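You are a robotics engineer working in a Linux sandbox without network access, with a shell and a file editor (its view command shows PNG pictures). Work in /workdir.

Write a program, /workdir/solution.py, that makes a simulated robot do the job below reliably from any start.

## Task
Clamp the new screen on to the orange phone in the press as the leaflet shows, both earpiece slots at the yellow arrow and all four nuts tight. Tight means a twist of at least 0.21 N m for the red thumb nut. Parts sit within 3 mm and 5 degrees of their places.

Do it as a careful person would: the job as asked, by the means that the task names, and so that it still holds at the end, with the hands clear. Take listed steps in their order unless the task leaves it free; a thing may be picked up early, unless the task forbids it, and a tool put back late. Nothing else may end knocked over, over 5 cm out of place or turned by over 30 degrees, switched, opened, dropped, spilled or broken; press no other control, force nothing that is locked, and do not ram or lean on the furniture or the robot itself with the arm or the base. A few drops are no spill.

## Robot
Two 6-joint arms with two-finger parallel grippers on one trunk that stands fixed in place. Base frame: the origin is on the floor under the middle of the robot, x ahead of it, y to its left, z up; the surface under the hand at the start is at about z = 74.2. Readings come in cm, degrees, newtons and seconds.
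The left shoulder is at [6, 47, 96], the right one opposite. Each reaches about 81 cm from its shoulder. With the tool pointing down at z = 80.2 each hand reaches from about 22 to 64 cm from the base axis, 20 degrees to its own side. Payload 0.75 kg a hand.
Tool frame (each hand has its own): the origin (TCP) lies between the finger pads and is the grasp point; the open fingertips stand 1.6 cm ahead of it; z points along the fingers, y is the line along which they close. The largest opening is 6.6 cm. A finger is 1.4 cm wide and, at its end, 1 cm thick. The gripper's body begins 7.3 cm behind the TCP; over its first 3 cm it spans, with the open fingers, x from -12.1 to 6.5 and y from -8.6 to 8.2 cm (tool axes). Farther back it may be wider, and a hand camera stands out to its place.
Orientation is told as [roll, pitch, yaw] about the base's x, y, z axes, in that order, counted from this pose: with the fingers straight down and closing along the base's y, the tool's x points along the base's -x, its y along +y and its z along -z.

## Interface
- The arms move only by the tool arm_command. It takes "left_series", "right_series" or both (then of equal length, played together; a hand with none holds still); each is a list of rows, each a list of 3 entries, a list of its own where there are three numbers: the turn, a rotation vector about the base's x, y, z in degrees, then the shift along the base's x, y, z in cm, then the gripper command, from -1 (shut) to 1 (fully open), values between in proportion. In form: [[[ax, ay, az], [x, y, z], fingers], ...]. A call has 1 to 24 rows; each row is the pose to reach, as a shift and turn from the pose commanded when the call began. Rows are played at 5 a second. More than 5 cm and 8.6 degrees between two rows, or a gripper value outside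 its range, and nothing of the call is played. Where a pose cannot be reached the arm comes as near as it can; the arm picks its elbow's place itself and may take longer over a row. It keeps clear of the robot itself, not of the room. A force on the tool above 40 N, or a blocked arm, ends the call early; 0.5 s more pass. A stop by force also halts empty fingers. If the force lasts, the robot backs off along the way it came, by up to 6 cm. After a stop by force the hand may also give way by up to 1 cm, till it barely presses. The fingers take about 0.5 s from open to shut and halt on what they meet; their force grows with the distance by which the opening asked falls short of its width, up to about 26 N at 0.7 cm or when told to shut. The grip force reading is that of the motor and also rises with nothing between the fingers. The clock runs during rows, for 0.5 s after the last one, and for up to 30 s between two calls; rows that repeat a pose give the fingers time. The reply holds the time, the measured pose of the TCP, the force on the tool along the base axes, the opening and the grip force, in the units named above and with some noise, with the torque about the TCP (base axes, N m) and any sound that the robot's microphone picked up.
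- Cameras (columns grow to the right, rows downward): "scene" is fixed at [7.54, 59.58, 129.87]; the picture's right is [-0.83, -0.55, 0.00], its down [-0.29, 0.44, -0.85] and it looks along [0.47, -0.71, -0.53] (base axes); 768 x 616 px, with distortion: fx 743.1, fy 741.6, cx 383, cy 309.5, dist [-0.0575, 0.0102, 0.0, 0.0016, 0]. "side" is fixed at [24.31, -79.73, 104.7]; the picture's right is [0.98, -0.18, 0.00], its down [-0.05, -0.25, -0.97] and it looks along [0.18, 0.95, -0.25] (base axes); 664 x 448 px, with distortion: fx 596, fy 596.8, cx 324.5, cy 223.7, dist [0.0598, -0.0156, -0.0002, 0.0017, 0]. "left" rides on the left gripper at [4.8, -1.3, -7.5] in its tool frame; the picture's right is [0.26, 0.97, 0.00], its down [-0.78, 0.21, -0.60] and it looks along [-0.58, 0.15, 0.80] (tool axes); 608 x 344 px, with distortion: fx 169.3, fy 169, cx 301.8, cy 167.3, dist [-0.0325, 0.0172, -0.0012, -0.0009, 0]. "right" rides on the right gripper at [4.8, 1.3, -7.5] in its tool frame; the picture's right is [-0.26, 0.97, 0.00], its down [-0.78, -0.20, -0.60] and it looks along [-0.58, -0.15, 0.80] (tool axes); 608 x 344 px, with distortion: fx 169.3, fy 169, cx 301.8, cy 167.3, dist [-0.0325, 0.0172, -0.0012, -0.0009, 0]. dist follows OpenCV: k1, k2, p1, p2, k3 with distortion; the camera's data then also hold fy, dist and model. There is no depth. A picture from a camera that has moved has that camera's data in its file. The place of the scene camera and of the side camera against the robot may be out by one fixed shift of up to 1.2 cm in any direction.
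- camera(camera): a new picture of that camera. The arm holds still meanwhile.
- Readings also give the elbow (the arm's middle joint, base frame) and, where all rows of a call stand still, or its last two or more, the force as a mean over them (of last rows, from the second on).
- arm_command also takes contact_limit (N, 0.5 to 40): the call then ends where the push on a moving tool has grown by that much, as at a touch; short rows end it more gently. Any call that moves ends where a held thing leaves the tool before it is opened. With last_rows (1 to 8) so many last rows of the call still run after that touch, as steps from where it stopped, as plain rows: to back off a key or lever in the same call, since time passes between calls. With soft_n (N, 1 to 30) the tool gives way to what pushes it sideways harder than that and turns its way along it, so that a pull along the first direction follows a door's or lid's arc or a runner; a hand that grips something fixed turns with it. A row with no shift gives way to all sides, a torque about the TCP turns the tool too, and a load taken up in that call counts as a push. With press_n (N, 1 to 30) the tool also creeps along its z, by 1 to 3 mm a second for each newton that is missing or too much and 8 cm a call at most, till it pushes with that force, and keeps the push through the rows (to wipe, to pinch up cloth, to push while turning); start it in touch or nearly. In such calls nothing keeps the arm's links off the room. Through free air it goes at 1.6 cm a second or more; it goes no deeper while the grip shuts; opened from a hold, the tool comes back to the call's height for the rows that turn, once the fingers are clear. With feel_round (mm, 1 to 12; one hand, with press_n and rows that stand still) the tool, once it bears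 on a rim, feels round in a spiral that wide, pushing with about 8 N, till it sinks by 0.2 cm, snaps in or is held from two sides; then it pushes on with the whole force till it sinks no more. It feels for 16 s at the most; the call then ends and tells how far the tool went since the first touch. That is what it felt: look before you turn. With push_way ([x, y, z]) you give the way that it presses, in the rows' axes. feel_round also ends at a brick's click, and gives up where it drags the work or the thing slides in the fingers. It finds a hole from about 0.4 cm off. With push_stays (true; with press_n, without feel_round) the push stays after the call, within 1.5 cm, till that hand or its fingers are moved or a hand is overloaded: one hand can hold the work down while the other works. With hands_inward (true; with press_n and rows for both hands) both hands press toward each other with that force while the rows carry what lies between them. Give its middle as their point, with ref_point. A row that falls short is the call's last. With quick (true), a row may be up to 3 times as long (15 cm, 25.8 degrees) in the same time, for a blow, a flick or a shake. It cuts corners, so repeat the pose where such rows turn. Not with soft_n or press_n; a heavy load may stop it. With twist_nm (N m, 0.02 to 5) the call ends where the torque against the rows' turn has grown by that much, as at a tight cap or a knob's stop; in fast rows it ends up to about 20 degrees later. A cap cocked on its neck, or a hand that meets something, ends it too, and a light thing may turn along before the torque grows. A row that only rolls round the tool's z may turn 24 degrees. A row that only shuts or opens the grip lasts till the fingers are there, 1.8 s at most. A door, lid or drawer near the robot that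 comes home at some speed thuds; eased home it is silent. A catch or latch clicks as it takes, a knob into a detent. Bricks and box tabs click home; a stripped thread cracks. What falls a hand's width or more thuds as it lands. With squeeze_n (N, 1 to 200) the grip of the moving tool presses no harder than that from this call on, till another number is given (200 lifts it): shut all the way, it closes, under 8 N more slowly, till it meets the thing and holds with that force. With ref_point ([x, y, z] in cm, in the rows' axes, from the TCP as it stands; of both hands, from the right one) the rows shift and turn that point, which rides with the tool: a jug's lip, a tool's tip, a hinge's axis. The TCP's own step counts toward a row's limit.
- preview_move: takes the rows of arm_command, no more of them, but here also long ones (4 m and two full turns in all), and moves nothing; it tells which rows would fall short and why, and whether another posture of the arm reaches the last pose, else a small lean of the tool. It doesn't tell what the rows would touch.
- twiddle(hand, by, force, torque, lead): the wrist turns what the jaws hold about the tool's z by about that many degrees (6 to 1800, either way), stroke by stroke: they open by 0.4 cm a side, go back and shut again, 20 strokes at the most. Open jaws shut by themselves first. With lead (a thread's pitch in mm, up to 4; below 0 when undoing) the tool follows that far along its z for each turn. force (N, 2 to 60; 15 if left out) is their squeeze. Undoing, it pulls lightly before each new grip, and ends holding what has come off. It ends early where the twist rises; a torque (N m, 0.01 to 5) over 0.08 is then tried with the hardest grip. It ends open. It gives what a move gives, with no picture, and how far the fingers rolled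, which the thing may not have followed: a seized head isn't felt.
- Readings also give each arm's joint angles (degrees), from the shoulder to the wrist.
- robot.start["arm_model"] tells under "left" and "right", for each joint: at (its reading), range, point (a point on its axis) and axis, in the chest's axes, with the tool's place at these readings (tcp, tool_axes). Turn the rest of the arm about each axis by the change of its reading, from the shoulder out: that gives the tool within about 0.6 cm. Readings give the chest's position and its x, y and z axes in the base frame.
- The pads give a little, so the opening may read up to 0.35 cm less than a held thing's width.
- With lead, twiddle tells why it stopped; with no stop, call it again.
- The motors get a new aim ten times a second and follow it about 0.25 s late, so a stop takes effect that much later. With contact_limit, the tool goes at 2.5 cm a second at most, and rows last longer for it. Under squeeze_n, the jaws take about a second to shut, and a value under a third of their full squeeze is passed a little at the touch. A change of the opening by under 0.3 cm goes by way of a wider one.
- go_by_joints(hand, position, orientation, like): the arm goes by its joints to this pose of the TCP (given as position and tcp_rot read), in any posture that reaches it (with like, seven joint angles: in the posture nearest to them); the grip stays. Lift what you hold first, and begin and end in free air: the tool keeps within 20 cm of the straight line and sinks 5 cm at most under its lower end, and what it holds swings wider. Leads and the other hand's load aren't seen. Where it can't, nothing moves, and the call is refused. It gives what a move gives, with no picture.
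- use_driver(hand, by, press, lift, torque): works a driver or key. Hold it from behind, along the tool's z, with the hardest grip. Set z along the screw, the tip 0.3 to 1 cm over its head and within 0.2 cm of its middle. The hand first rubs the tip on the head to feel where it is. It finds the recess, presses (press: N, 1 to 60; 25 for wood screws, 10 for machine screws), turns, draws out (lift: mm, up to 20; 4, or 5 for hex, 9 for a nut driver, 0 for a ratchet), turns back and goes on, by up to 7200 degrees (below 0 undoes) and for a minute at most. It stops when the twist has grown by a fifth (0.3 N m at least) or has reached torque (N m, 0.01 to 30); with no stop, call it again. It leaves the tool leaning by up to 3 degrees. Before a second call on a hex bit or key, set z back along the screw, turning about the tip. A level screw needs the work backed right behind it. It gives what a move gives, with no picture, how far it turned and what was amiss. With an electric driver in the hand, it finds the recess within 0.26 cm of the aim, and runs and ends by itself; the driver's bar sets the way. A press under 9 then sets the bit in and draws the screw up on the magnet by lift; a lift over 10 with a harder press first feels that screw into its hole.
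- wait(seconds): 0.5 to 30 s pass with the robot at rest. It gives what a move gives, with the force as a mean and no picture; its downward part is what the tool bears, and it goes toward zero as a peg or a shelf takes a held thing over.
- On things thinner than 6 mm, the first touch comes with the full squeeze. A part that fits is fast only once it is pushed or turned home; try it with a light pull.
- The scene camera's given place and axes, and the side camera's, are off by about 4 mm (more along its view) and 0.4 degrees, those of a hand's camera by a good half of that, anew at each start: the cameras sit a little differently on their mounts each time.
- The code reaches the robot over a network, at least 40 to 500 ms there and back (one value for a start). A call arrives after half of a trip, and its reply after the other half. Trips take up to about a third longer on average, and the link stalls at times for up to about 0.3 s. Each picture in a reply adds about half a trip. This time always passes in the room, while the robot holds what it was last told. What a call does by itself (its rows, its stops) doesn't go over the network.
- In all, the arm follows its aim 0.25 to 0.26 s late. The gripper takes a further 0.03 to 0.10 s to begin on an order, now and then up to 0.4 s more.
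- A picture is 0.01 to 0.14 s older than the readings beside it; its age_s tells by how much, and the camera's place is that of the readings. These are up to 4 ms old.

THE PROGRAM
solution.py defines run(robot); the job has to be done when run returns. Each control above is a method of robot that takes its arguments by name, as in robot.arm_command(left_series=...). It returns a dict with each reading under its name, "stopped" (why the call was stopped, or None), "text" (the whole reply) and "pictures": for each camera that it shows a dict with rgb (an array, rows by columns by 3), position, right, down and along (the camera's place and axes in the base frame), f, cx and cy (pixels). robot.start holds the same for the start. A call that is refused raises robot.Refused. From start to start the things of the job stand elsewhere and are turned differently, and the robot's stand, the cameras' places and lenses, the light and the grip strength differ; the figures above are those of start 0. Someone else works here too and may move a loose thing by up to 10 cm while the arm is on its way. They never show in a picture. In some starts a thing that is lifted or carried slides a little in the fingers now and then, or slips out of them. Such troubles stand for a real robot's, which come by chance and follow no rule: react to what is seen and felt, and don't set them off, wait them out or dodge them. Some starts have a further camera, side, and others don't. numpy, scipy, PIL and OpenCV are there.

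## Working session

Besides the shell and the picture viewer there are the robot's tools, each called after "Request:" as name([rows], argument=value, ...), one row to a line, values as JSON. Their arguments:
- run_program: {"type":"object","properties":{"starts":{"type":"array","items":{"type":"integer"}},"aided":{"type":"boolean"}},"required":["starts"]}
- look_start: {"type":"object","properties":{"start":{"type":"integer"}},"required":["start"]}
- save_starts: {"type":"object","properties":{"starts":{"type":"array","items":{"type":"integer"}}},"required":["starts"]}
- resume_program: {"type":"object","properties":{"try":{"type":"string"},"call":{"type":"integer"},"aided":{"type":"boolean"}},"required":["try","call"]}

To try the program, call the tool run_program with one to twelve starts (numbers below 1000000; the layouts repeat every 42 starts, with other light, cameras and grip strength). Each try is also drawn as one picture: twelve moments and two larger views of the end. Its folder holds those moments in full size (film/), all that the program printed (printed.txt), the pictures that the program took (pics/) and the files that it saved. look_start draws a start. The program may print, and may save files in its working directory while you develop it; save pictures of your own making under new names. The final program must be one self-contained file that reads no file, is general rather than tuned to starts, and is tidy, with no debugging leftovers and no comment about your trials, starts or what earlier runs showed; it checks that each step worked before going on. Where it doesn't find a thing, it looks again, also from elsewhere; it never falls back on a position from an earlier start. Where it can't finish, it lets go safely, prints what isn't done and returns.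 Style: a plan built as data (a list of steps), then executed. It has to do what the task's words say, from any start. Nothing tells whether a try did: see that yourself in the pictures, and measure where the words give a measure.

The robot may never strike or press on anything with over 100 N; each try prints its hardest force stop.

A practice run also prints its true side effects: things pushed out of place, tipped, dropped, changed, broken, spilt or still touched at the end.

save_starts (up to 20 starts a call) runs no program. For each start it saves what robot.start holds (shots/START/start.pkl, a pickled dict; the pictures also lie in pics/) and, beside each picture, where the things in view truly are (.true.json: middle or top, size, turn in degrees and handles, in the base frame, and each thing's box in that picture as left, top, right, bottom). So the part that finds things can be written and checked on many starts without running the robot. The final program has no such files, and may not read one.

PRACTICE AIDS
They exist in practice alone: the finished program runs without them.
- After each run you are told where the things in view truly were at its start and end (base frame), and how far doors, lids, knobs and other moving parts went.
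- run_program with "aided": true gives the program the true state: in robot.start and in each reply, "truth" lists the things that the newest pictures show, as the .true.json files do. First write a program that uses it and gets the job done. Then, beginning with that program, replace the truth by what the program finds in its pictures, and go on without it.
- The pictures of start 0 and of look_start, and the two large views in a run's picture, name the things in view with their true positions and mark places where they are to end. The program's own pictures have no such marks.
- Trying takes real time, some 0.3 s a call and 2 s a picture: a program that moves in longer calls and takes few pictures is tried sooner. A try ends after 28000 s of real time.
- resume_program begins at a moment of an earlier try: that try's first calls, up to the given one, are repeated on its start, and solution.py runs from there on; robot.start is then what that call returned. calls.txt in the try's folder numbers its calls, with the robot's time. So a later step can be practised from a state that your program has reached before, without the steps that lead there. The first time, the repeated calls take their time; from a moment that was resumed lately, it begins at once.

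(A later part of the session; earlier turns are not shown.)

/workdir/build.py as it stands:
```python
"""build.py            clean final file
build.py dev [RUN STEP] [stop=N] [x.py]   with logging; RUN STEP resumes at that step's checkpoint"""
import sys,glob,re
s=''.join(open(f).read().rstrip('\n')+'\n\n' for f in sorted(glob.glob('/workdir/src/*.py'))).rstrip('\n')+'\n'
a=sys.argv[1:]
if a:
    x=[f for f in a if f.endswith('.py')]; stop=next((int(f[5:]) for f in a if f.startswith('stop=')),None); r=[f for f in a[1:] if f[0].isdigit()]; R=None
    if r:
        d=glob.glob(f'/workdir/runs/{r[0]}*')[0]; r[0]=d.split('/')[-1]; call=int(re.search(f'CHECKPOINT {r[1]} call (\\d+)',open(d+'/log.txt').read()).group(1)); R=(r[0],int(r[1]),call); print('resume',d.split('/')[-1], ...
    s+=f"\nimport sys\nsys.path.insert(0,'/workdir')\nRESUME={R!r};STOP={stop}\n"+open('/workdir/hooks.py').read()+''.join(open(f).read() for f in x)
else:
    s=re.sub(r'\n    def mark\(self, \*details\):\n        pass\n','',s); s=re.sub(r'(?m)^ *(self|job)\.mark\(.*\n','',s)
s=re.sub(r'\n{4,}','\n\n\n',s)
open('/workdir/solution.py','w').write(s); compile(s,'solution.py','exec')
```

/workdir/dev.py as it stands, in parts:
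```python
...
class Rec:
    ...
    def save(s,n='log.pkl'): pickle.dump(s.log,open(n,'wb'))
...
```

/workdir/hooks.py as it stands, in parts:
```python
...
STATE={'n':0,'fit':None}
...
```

View /workdir/m301.png

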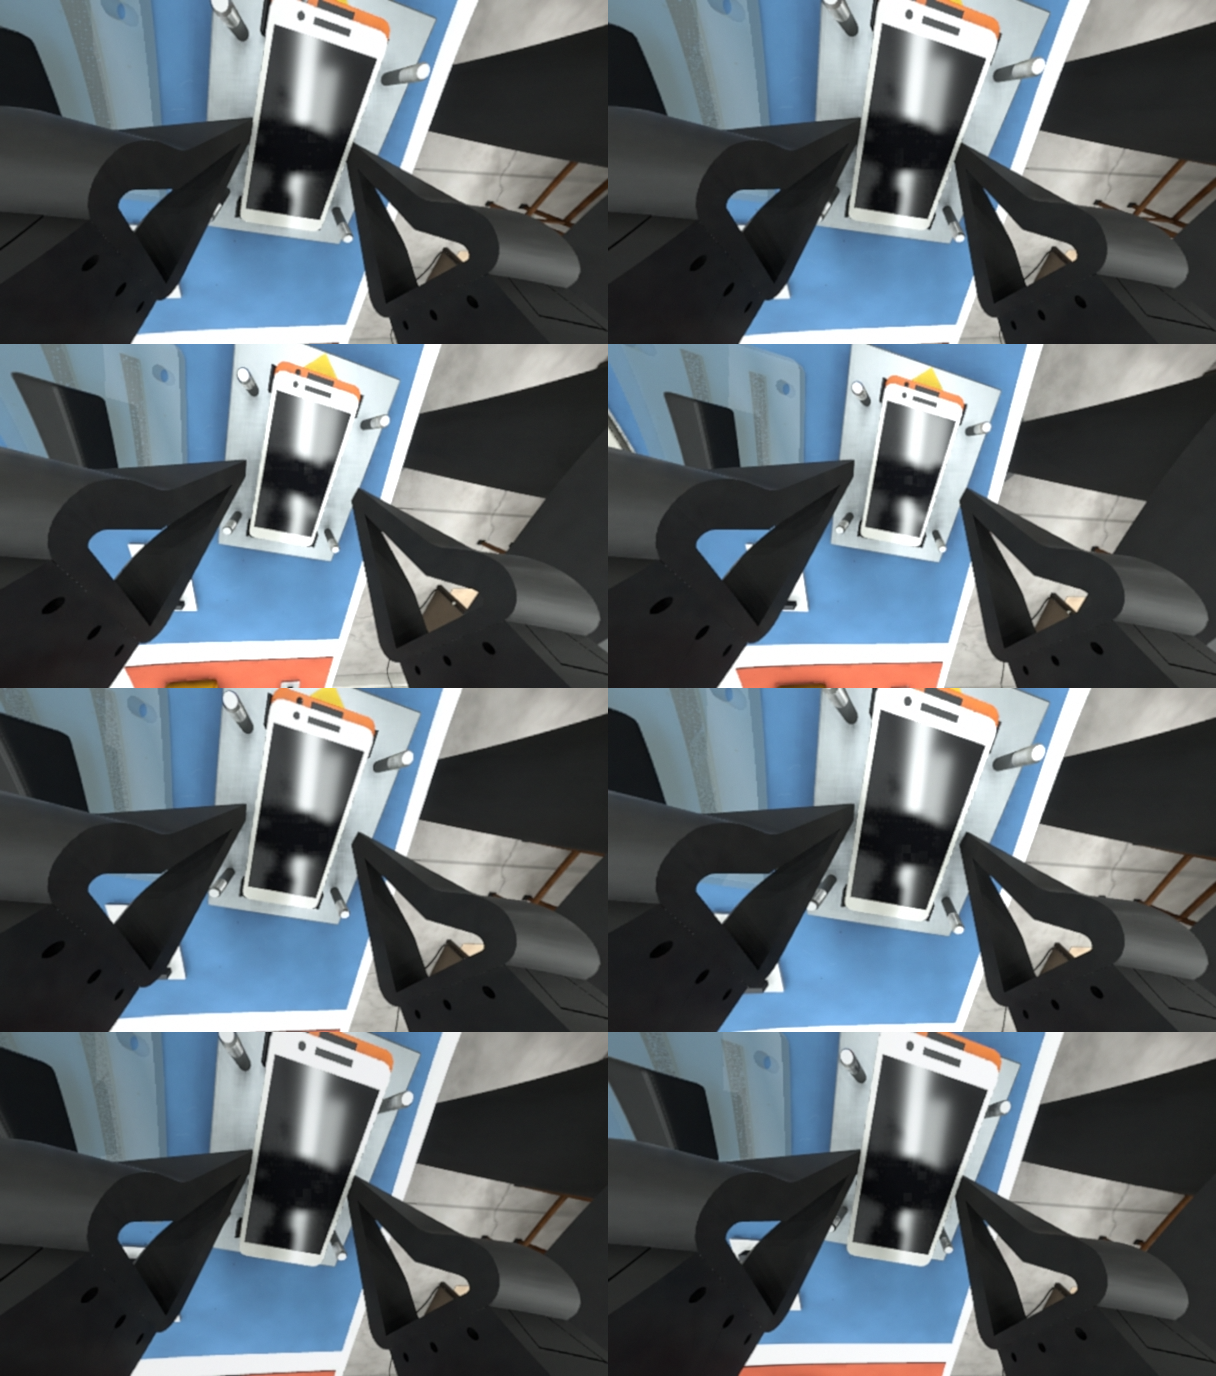

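```bash
cd /workdir && cat > x_keep.py <<'E'
STATE['keep']=True
E
python build.py dev stop=3 x_keep.py
```

```text
(no output)
```

Request:
run_program(starts=[301], aided=true)

```text
start 301: the program ran to its end; ended at 140 s after 76 calls; force stops 0; side effects: none; picture: runs/044_start301/film.png
truly, at the start (base frame, cm): screen press middle [41.2, 6.3, 76.5], turned -99.0 degrees; orange phone middle [41.9, 28.1, 74.6], turned -68.0 degrees; new phone screen middle [55.2, 20.2, 75.6], turned 89.0 degrees; clear press plate middle [56.3, 4.7, 76.0], turned 83.0 degrees; red thumb nut middle [41.2, -11.3, 75.0], turned -37.0 degrees; red thumb nut middle [37.2, -18.9, 75.0], turned 94.0 degrees; red thumb nut middle [48.4, -10.4, 75.0], turned 10.0 degrees; red thumb nut middle [53.2, -19.2, 75.0], turned -52.0 degrees; screen rest middle [55.2, 20.2, 74.8], turned -91.0 degrees
truly, at the end (base frame, cm): screen press middle [41.2, 6.3, 76.5], turned -99.0 degrees; orange phone middle [41.3, 6.2, 76.4], turned -99.0 degrees; new phone screen middle [41.3, 6.2, 76.8], turned -99.0 degrees; clear press plate middle [56.3, 4.7, 76.0], turned 83.0 degrees; red thumb nut middle [41.2, -11.3, 75.0], turned -37.0 degrees; red thumb nut middle [37.2, -18.9, 75.0], turned 94.0 degrees; red thumb nut middle [48.4, -10.4, 75.0], turned 10.0 degrees; red thumb nut middle [53.2, -19.2, 75.0], turned -52.0 degrees; screen rest middle [55.2, 20.2, 74.8], turned -91.0 degrees; yellow cloth middle [33.2, -49.7, 75.8]; press leaflet middle [74.1, 4.9, 87.3], turned -90.0 degrees; blue tray middle [55.5, -50.5, 75.5], turned -90.0 degrees; new port board middle [39.0, 47.0, 75.6], turned 0.0 degrees; board rest middle [39.0, 47.0, 74.8],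 turned -90.0 degrees; yellow scrap tray middle [55.5, 47.0, 75.1], turned -90.0 degrees; screen carton middle [75.0, 35.0, 77.0], turned -88.0 degrees
the phone is not where it was
Done.
```

```bash
cd /workdir && cat runs/043_start301/pics/123_left.json | head -c 900; echo; W=190 ./lg 044_start301 NOTHING | tail -42; ls runs/044_start301/*.jpg | tr '\n' ' '; cat dev.py | head -40
```

```text
{"position": [42.37, 3.99, 87.19], "right": [-0.9901, -0.1103, 0.0862], "down": [-0.0697, 0.9226, 0.3793], "along": [-0.1214, 0.3695, -0.9213], "f": 169.3, "cx": 301.8, "cy": 167.3, "fy": 169.0, "dist": [-0.0325, 0.0172, -0.0012, -0.0009, 0], "model": "radial", "age_s": 0.051}
   v11 left plate ok 0.90 181/231 0.19
   v11 left screen ok 0.85 184/216 0.11 lead 2.07
   v12 left press ok 0.76 50/344 0.01 lead 2.27
   v12 left phone ok 0.99 244/252 0.04
   v13 left press ok 0.75 49/341 0.03 lead 2.27
   v13 left phone ok 0.99 250/252 0.03
#31 t=66 down phone miss [-0.02 0.23 0.11 0.13 0.17 -0.51] w 6.58 Fz 2.70 tips [0.09 0.1 ] z 0.02 tilt 0.1
   v14 left phone ok 0.99 232/252 0.24
#34 t=69 lifted phone miss [-0.1  0.24 0.14 0.23 0.04 0.11] w 5.74 Fz -9.30 tips [0.09 0.09] z 2.28 tilt 0.5
   v15 left press ok 1.00 98/387 0.14 lead 2.27
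   v15 left phone ok 0.99 233/252 0.02
   v16 left press ok 0.97 113/386 0.06 lead 2.27
   v16 left phone ok 0.99 232/252 0.01
  align [0.07 0.11 0.17] looks 1 moves 5
#45 t=89 hover phone miss [ 0.07 0.11 0.97 0.02 -0.01 0.07] w 5.74 Fz 1.60 tips [0.09 0.09] in press [-0.12 0.05 2.82 0.01 0.03 0.07]
   v17 left press ok 0.89 114/386 0.04 lead 2.27
   v17 left phone ok 0.95 224/252 0.01
#47 t=91 seated phone miss [-0.02 0.1 -0.05 -0.26 0.07 0.1 ] w 5.74 Fz 5.30 tips [0.09 0.09] in press [-0.09 -0.04 1.8 -0.03 -0.27 0.1 ]
   v18 left press ok 0.98 170/389 0.05 lead 2.91
   v18 left phone ok 0.94 238/252 0.02
#50 t=95 left phone miss [0. 0. 0. 0. 0. 0.] w 6.59 Fz -7.70 tips [3.72 3.71] in press [-0.08 -0.05 1.8 -0.2 -0.6 -0.03]
CHECKPOINT 2 call 50 STEP lay the screen on the phone t=95
#50 t=95 route screen [55.12 20.09 75.52] yaw 89 cost 0.65  left lean 0 skew [0. 0. 0.] w 5.75
   v19 left press ok 1.00 52/369 0.18 lead 2.91
   v19 left screen ok 0.99 209/216 0.15 lead 2.53
   v20 left screen ok 1.00 210/216 0.05 lead 2.98
   v21 left screen ok 1.00 204/216 0.02 lead 3.43
#59 t=112 down screen miss [-0.24 0.03 -0.09 -0.1  0.13 -0.18] w 6.59 Fz 0.90 tips [-0.24 -0.25] z 1.31 tilt 0.2
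   v22 left screen ok 1.00 188/216 0.30 lead 3.86
#62 t=116 lifted screen miss [ 0.03 0.08 -0.1  0.06 0.65 -0.04] w 5.71 Fz -7.30 tips [-0.21 -0.28] z 3.22 tilt 0.2
   v23 left press ok 0.99 71/387 0.08 lead 2.91
   v23 left screen ok 1.00 188/216 0.01 lead 4.41
   v24 left press ok 0.98 105/386 0.02 lead 2.91
   v24 left screen ok 0.99 187/216 0.00 lead 4.97
#71 t=134 hover screen miss [ 0.04 0.01 0.26 -0.11 -0.14 0.25] w 5.71 Fz 3.80 tips [-0.2 -0.27] in press [-0.01 0.05 3.18 0.16 -0.08 0.25]
   v25 left press ok 0.96 99/384 0.01 lead 2.91
   v25 left screen ok 0.99 187/216 0.00 lead 5.53
#73 t=136 seated screen miss [-0.04 0.14 -0.05 0.05 0.19 -0.37] w 5.71 Fz 6.30 tips [-0.2 -0.27] in press [-0.13 -0.06 2.88 -0.19 0.02 -0.37]
   v26 left press ok 0.95 153/392 0.02 lead 3.37
   v26 left screen ok 0.99 214/216 0.23 lead 6.01
#76 t=139 left screen miss [0. 0. 0. 0. 0. 0.] w 6.59 Fz -7.60 tips [3.62 3.5 ] in press [-0.01 0.09 2.37 -0.84 -0.16 -0.13]
CHECKPOINT end call 76
runs/044_start301/fail_009_phone.jpg runs/044_start301/m_013_down.jpg runs/044_start301/m_014_lifted.jpg runs/044_start301/m_016_hover.jpg runs/044_start301/m_017_seated.jpg runs/044_start301/m_018_left.jpg runs/044_start301/m_021_down.jpg runs/044_start301/m_022_lifted.jpg runs/044_start301/m_024_hover.jpg runs/044_start301/m_025_seated.jpg runs/044_start301/m_026_left.jpg """Development helpers (not part of the final program)."""
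import numpy as np, pickle, os
from scipy.spatial.transform import Rotation as Rot
R0=np.diag([-1.,1,-1])
def rpy2R(rpy): return Rot.from_euler('xyz',rpy,degrees=True).as_matrix()@R0
def R2rpy(R): return Rot.from_matrix(R@R0).as_euler('xyz',degrees=True)
def rv(v): return Rot.from_rotvec(np.array(v,float),degrees=True).as_matrix()
def torv(R): return Rot.from_matrix(R).as_rotvec(degrees=True)
class Rec:
    def __init__(s,robot):
        s.r=robot; s.log=[('start',{},robot.start)]; s.last=robot.start; s.start=robot.start; s.Refused=robot.Refused
    def __getattr__(s,n):
        f=getattr(s.r,n)
        def g(**k):
            o=f(**k); s.log.append((n,k,o))
            if isinstance(o,dict) and 'left_position' in o: s.last=o
            return o
        return g
    def save(s,n='log.pkl'): pickle.dump(s.log,open(n,'wb'))
def pose(o,h): return np.array(o[h+'_position'],float),rpy2R(o[h+'_tcp_rot'])
def rel(r,h,dp,dr=(0,0,0),g=1,step=3.,hold=0,**k):
    dp=np.array(dp,float);dr=np.array(dr,float)
    n=int(max(1,np.ceil(np.linalg.norm(dp)/step),np.ceil(np.linalg.norm(dr)/8.)))
    m=int(np.ceil(n/(24-hold))); n=int(np.ceil(n/m))
    for _ in range(m):
        rows=[[list(dr/m*(i+1)/n),list(dp/m*(i+1)/n),g] for i in range(n)]
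        o=r.arm_command(**{h+'_series':rows+[rows[-1]]*hold},**k)
    return o
def go(r,h,p,R,g=1,it=1,**k):
    for _ in range(it):
        p0,Ra=pose(r.last,h)
        o=rel(r,h,np.array(p)-p0,torv(R@Ra.T),g,**k)
        p1,R1=pose(o,h)
        print(h,'go',np.round(p,1),'err',np.round(p1-p,2),np.round(torv(R1@R.T),1),'F',o[h+'_contact_force'],o['stopped'],np.round(o[h+'_joint angles']))
    return o
def th(o,n): return [t for t in o['truth'] if t['name']==n]
```

```bash
cd /workdir && cat > m301.py <<'E'
from PIL import Image
import sys
fs=['067','070','077','079','089','093','099','101']
ims=[Image.open(f'runs/043_start301/pics/{f}_left.png').convert('RGB') for f in fs]
W,H=ims[0].size
o=Image.new('RGB',(W*2,H*4))
for k,i in enumerate(ims): o.paste(i,((k%2)*W,(k//2)*H))
o.save('m301.png')
E
python m301.py
```

```text
(no output)
```

View /workdir/m301.png

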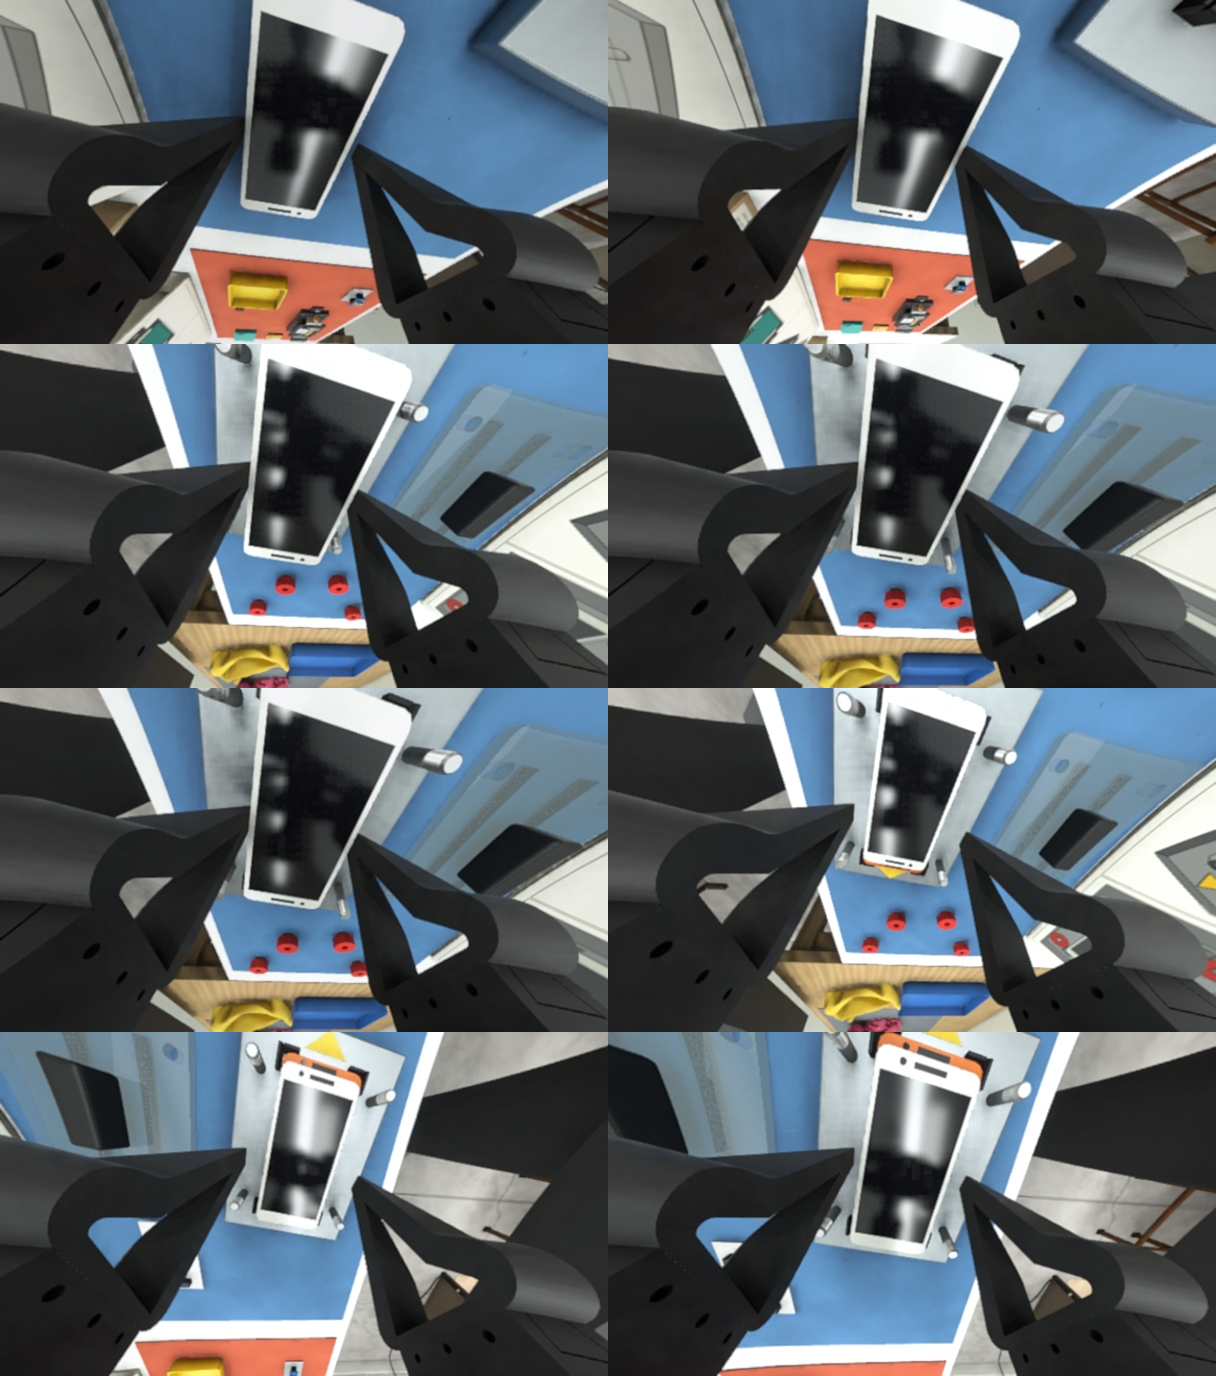

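```bash
cd /workdir && cat > m301.py <<'E'
from PIL import Image
import sys
fs=['053','058','061','093','099','101','126','326','333']
fs=sys.argv[1:]
ims=[Image.open(f'runs/043_start301/pics/{f}_left.png').convert('RGB').crop((195,0,445,260)).resize((500,520),Image.BICUBIC) for f in fs]
W,H=ims[0].size
o=Image.new('RGB',(W*3,H*((len(fs)+2)//3)))
for k,i in enumerate(ims): o.paste(i,((k%3)*W,(k//3)*H))
o.save('m301.png')
E
ls runs/043_start301/pics | grep png | head -22 | tr '\n' ' '; python m301.py 049 053 058 093 099 126
```

```text
000_left.png 000_right.png 000_scene.png 000_side.png 001_scene.png 002_side.png 007_left.png 009_left.png 012_left.png 016_right.png 018_right.png 021_right.png 025_left.png 027_left.png 032_left.png 036_left.png 041_left.png 043_left.png 049_left.png 053_left.png 058_left.png 061_left.png 
```

View /workdir/m301.png

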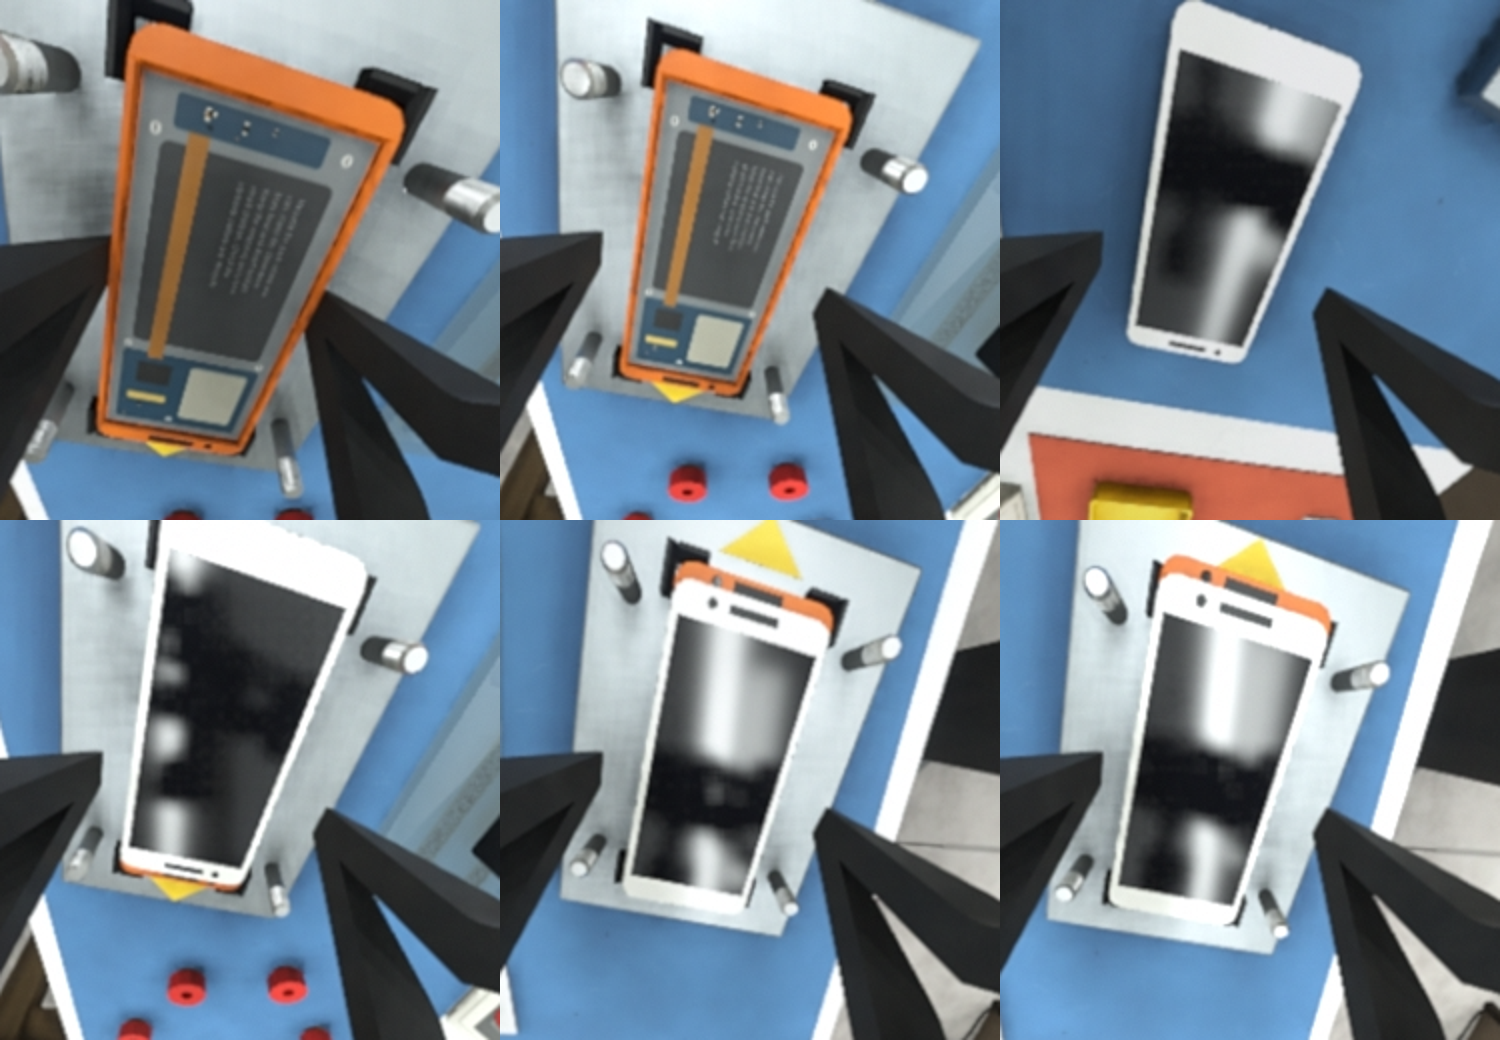

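```bash
cd /workdir && for d in runs/03[0-9]_* runs/04[0-3]_*; do n=$(grep -c "screen does not\|screen is\|round the screen\|screen hangs\|screen cannot" $d/printed.txt); [ "$n" != 0 ] && echo "$d $n: $(grep 'screen ' $d/printed.txt | sort | uniq -c | cut -c1-70 | tr '\n' ';')"; done; ls -d runs/03[0-9]_* runs/04[0-3]_* | wc -l; grep -h "left screen miss" runs/03[3-9]_*/log.txt runs/04[0-2]_*/log.txt | sed 's/.*in press//' | tr -d '[]' | awk '{printf "%s,%s,%s  ", $1,$2,$3}'; python m301.py 079 089 093 114 116 123
```

```text
runs/030_start39 1: 
runs/032_start5 1:       1 the screen cannot be seated as it is held;
runs/033_start11 1:       1 the screen cannot be seated as it is held;
runs/037_start17 1:       1 the screen cannot be seated as it is held;
runs/037_start19 2:       2 the screen hangs too low in the fingers;
runs/037_start24 1: 
runs/040_start37 1:       1 the screen cannot be seated as it is held;
runs/041_start43 1:       1 the screen cannot be seated as it is held;
runs/041_start44 1:       1 the screen cannot be seated as it is held;
runs/043_start301 7:       7 lay the screen on the phone: the screen does not lie in its pl;
52
0.06,0.,2.43  0.02,0.05,2.35  0.02,0.08,2.41  0.08,0.05,2.36  -0.04,-0.08,2.42  -0.1,-0.04,2.36  -0.06,-0.02,2.41  0.04,-0.07,2.34  0.08,0.07,2.41  0.05,0.09,2.38  0.06,-0.02,2.36  0.12,0.02,2.38  0.12,0.,2.37  -0.,-0.,2.39  0.04,-0.04,2.32  0.06,-0.01,2.32  0.05,0.05,2.39  0.01,-0.04,2.36  -0.12,-0.03,2.41  0.05,-0.02,2.37  -0.03,-0.09,2.36  0.03,0.03,2.34  -0.02,-0.,2.39  0.02,0.04,2.34  0.1,-0.08,2.33  0.05,-0.1,2.34  0.04,-0.01,2.39  0.13,-0.1,2.38  0.,-0.05,2.43  -0.01,0.,2.38  0.01,0.01,2.35  -0.02,-0.01,2.38  -0.09,-0.06,2.34  -0.08,-0.07,2.34  0.03,0.08,2.37  
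```

View /workdir/m301.png

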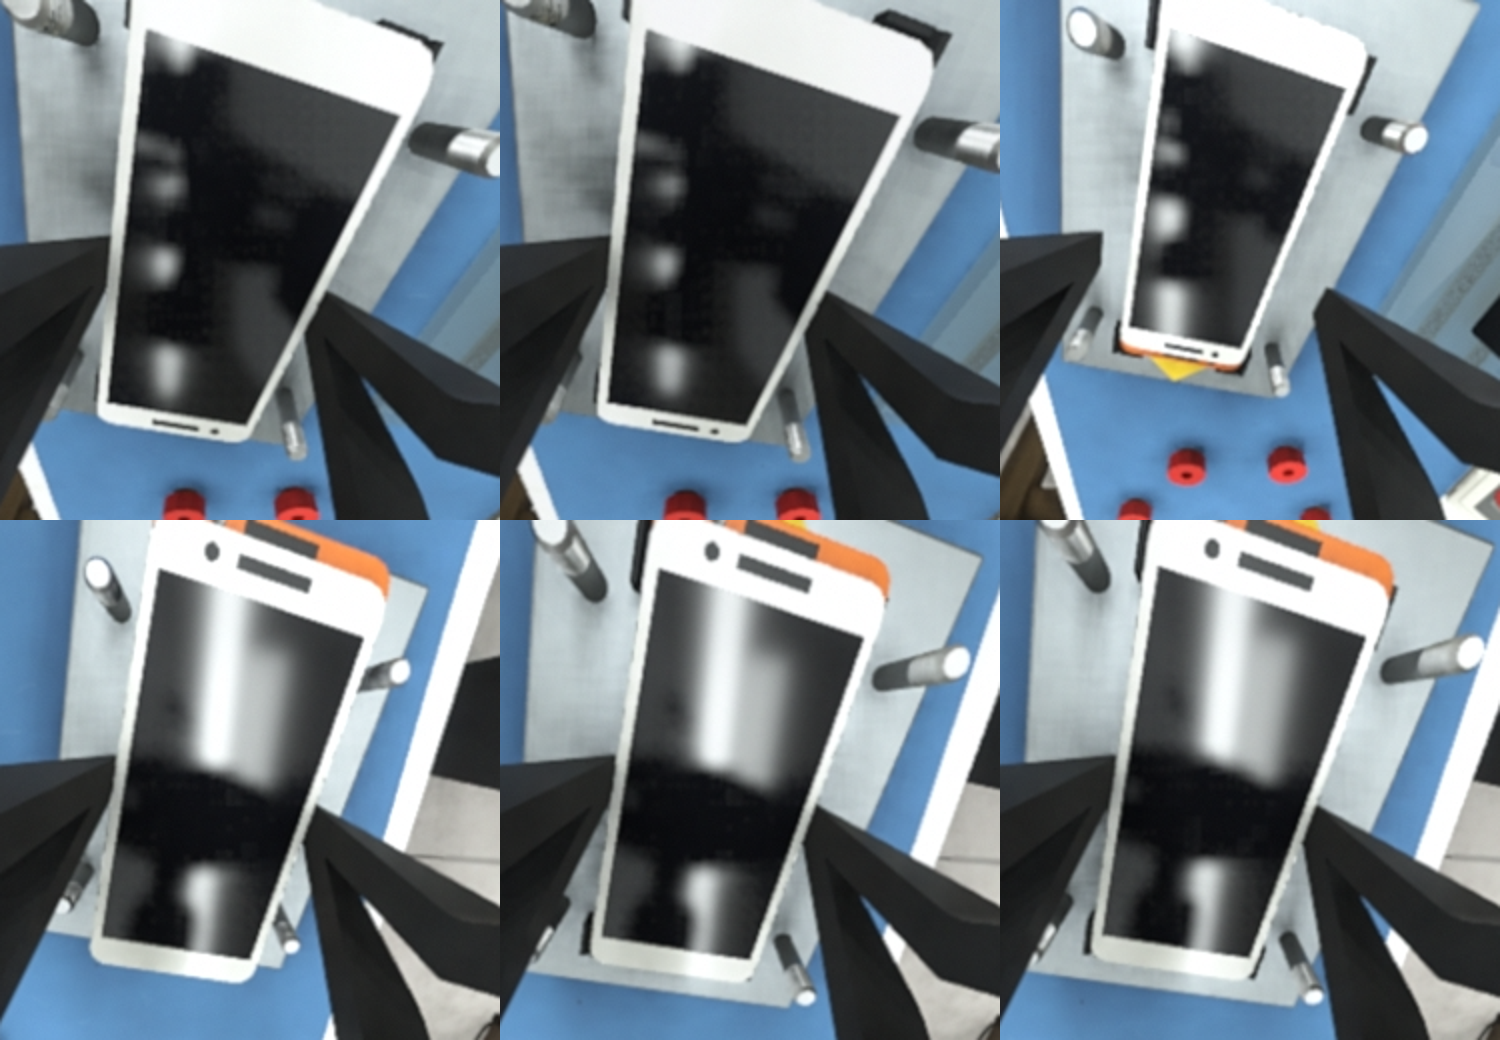

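```bash
cd /workdir && cp -r src src_old6 && ls src && cat ed.py && grep -n "mark(" src/*.py | cut -c1-140 && grep -n "def drag" -A34 src/8*.py && grep -n "def bring" -A44 src/90_job.py
```

```text
10_geo.py
20_parts.py
30_vision.py
40_arm.py
50_world.py
60_eyes.py
70_plan.py
80_hands.py
90_job.py
import os
def _p(f): return '/workdir/'+f if os.path.exists('/workdir/'+f) else '/workdir/src/'+f
def sub(f,a,b):
    f=_p(f); s=open(f).read(); assert s.count(a)==1,(f,a,s.count(a)); open(f,'w').write(s.replace(a,b))
def between(f,a,b,new):
    f=_p(f); s=open(f).read(); assert s.count(a)==1,(f,a,s.count(a)); i=s.index(a); j=s.index(b,i) if b else len(s); open(f,'w').write(s[:i]+new+s[j:])
src/80_hands.py:281:        self.mark('down', arm, name, goal())
src/80_hands.py:294:        self.mark('lifted', arm, name, goal())
src/80_hands.py:316:        self.mark('touch', arm, name, goal(0))
src/80_hands.py:320:        self.mark('dragged', arm, name, motions[-1] @ goal(0))
src/80_hands.py:410:            self.mark('hover', arm, name, goal())
src/80_hands.py:414:                self.mark('jiggle', arm, name, goal())
src/80_hands.py:418:            self.mark('seated', arm, name, goal())
src/80_hands.py:462:        self.mark('aside', arm, name, arm.place())
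src/80_hands.py:464:    def mark(self, *details):
src/90_job.py:66:            self.mark('route', cost, leg, relayed, name)
src/90_job.py:91:        self.mark('left', leg.arm, name, leg.arm.place())
src/90_job.py:117:        self.mark('plan', stroke)
src/90_job.py:164:            self.mark('urge', crept)
src/90_job.py:186:            self.mark('twist', stroke.arm, name, stroke.at, stroke.arm.stopped)
src/90_job.py:206:            self.mark('tight', arm, name, stroke.at, twists, self.stray(name, stroke) - start)
src/90_job.py:291:        job.mark('step', step.what)
296:    def drag(self, name, seat, limit):
297-        """Slide a flat thing by its top to where it is easier to take; tells whether there was such a place."""
298-        self.note_rest()
299-        part, place = PARTS[name], self.world.place(name)
300-        perched = ('rest' in self.eyes.known
301-                   and np.linalg.norm(self.world.place(name, 'rest')[:3, 3] - REST_HEIGHT * UP) < 1)
302-        plan = part in DRAGS and plan_drag(self.arms.values(), part, place, self.room(name), self.mat, perched, limit)
303-        if not plan:
304-            return False
305-        arm, grip, motions = plan
306-
307-        def goal(lift=1.5):
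308-            return raised(self.world.place(name) @ grip.take, lift)
309-
310-        arm.opening = grip.hold.opening
311-        self.travel(arm, goal(4))
312-        self.watch(arm, name)
313-        self.align(arm, name, goal, [(0, 0, 1.6)], 0.3, arm.line)
314-        arm.line(goal(-0.8), pace=0.4, free=False)
315-        self.check(arm)
316-        self.mark('touch', arm, name, goal(0))
317-        self.handled[name] = seat
318-        offset = pose(at=self.world.place(name)[:3, 3] - place[:3, 3])
319-        arm.follow([arm.solve(offset @ motion @ inv(offset) @ goal(-0.8)) for motion in motions[1:]], free=False)
320-        self.mark('dragged', arm, name, motions[-1] @ goal(0))
321-        self.world.values[name] = offset @ motions[-1] @ inv(offset) @ self.world.place(name)
322-        self.forget(name)
323-        self.check(arm)
324-        self.rise(arm, 2)
325-        self.find(name)
326-        return True
327-
328-    def dislodge(self, name, seat):
329-        """Pinch a nut that offers no proper hold, however it lies, and leave it where there is more room."""
330-        def as_upright():
56:    def bring(self, names, seat):
57-        """See that one of some like things lies in a seat, and give its name."""
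58-        self.find('press')
59-        for name in names:
60-            self.find(name)
61-            if self.sits(name, seat):
62-                return name
63-        names = [name for name in names if self.misfit(name, seat)[0] < 2.6] or names
64-        for _ in range(6):
65-            cost, leg, relayed, name = min((self.route(name, seat) for name in names), key=lambda route: route[0])
66-            self.mark('route', cost, leg, relayed, name)
67-            hardness = leg.cost if cost < np.inf else np.inf
68-            if hardness > HARD_TAKE and self.drag(name, seat, hardness - 1):
69-                continue
70-            if cost == np.inf and name in NUTS:
71-                self.dislodge(name, seat)
72-                continue
73-            if cost == np.inf:
74-                self.doubt(name)
75-                raise Trouble(f'the {name} is out of reach')
76-            self.pick(leg, name, seat)
77-            if name in self.seated:
78-                return name
79-            if not relayed:
80-                break
81-            self.set_aside(leg.arm)
82-            names = [name]
83-        else:
84-            raise Trouble(f'no grip takes the {name} to its place')
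85-        self.lower(leg.arm, seat)
86-        self.let_go(leg.arm)
87-        self.world.rehang(name, 'press')
88-        self.world.values[name][2, 3] = min(self.world.values[name][2, 3], seat.place[2, 3] + 0.1)
89-        self.world.loosen(name, (0.1, 0.1, 0.2, 1.5, 1.5, 1))
90-        self.watch(leg.arm, name)
91-        self.mark('left', leg.arm, name, leg.arm.place())
92-        if not self.sits(name, seat):
93-            raise Trouble(f'the {name} does not lie in its place')
94-        return name
95-
96-    def lay(self, name):
97-        self.bring([name], SEATS[name])
98-        self.home = self.world.place('press')
99-
100-    # ---- the nuts
```

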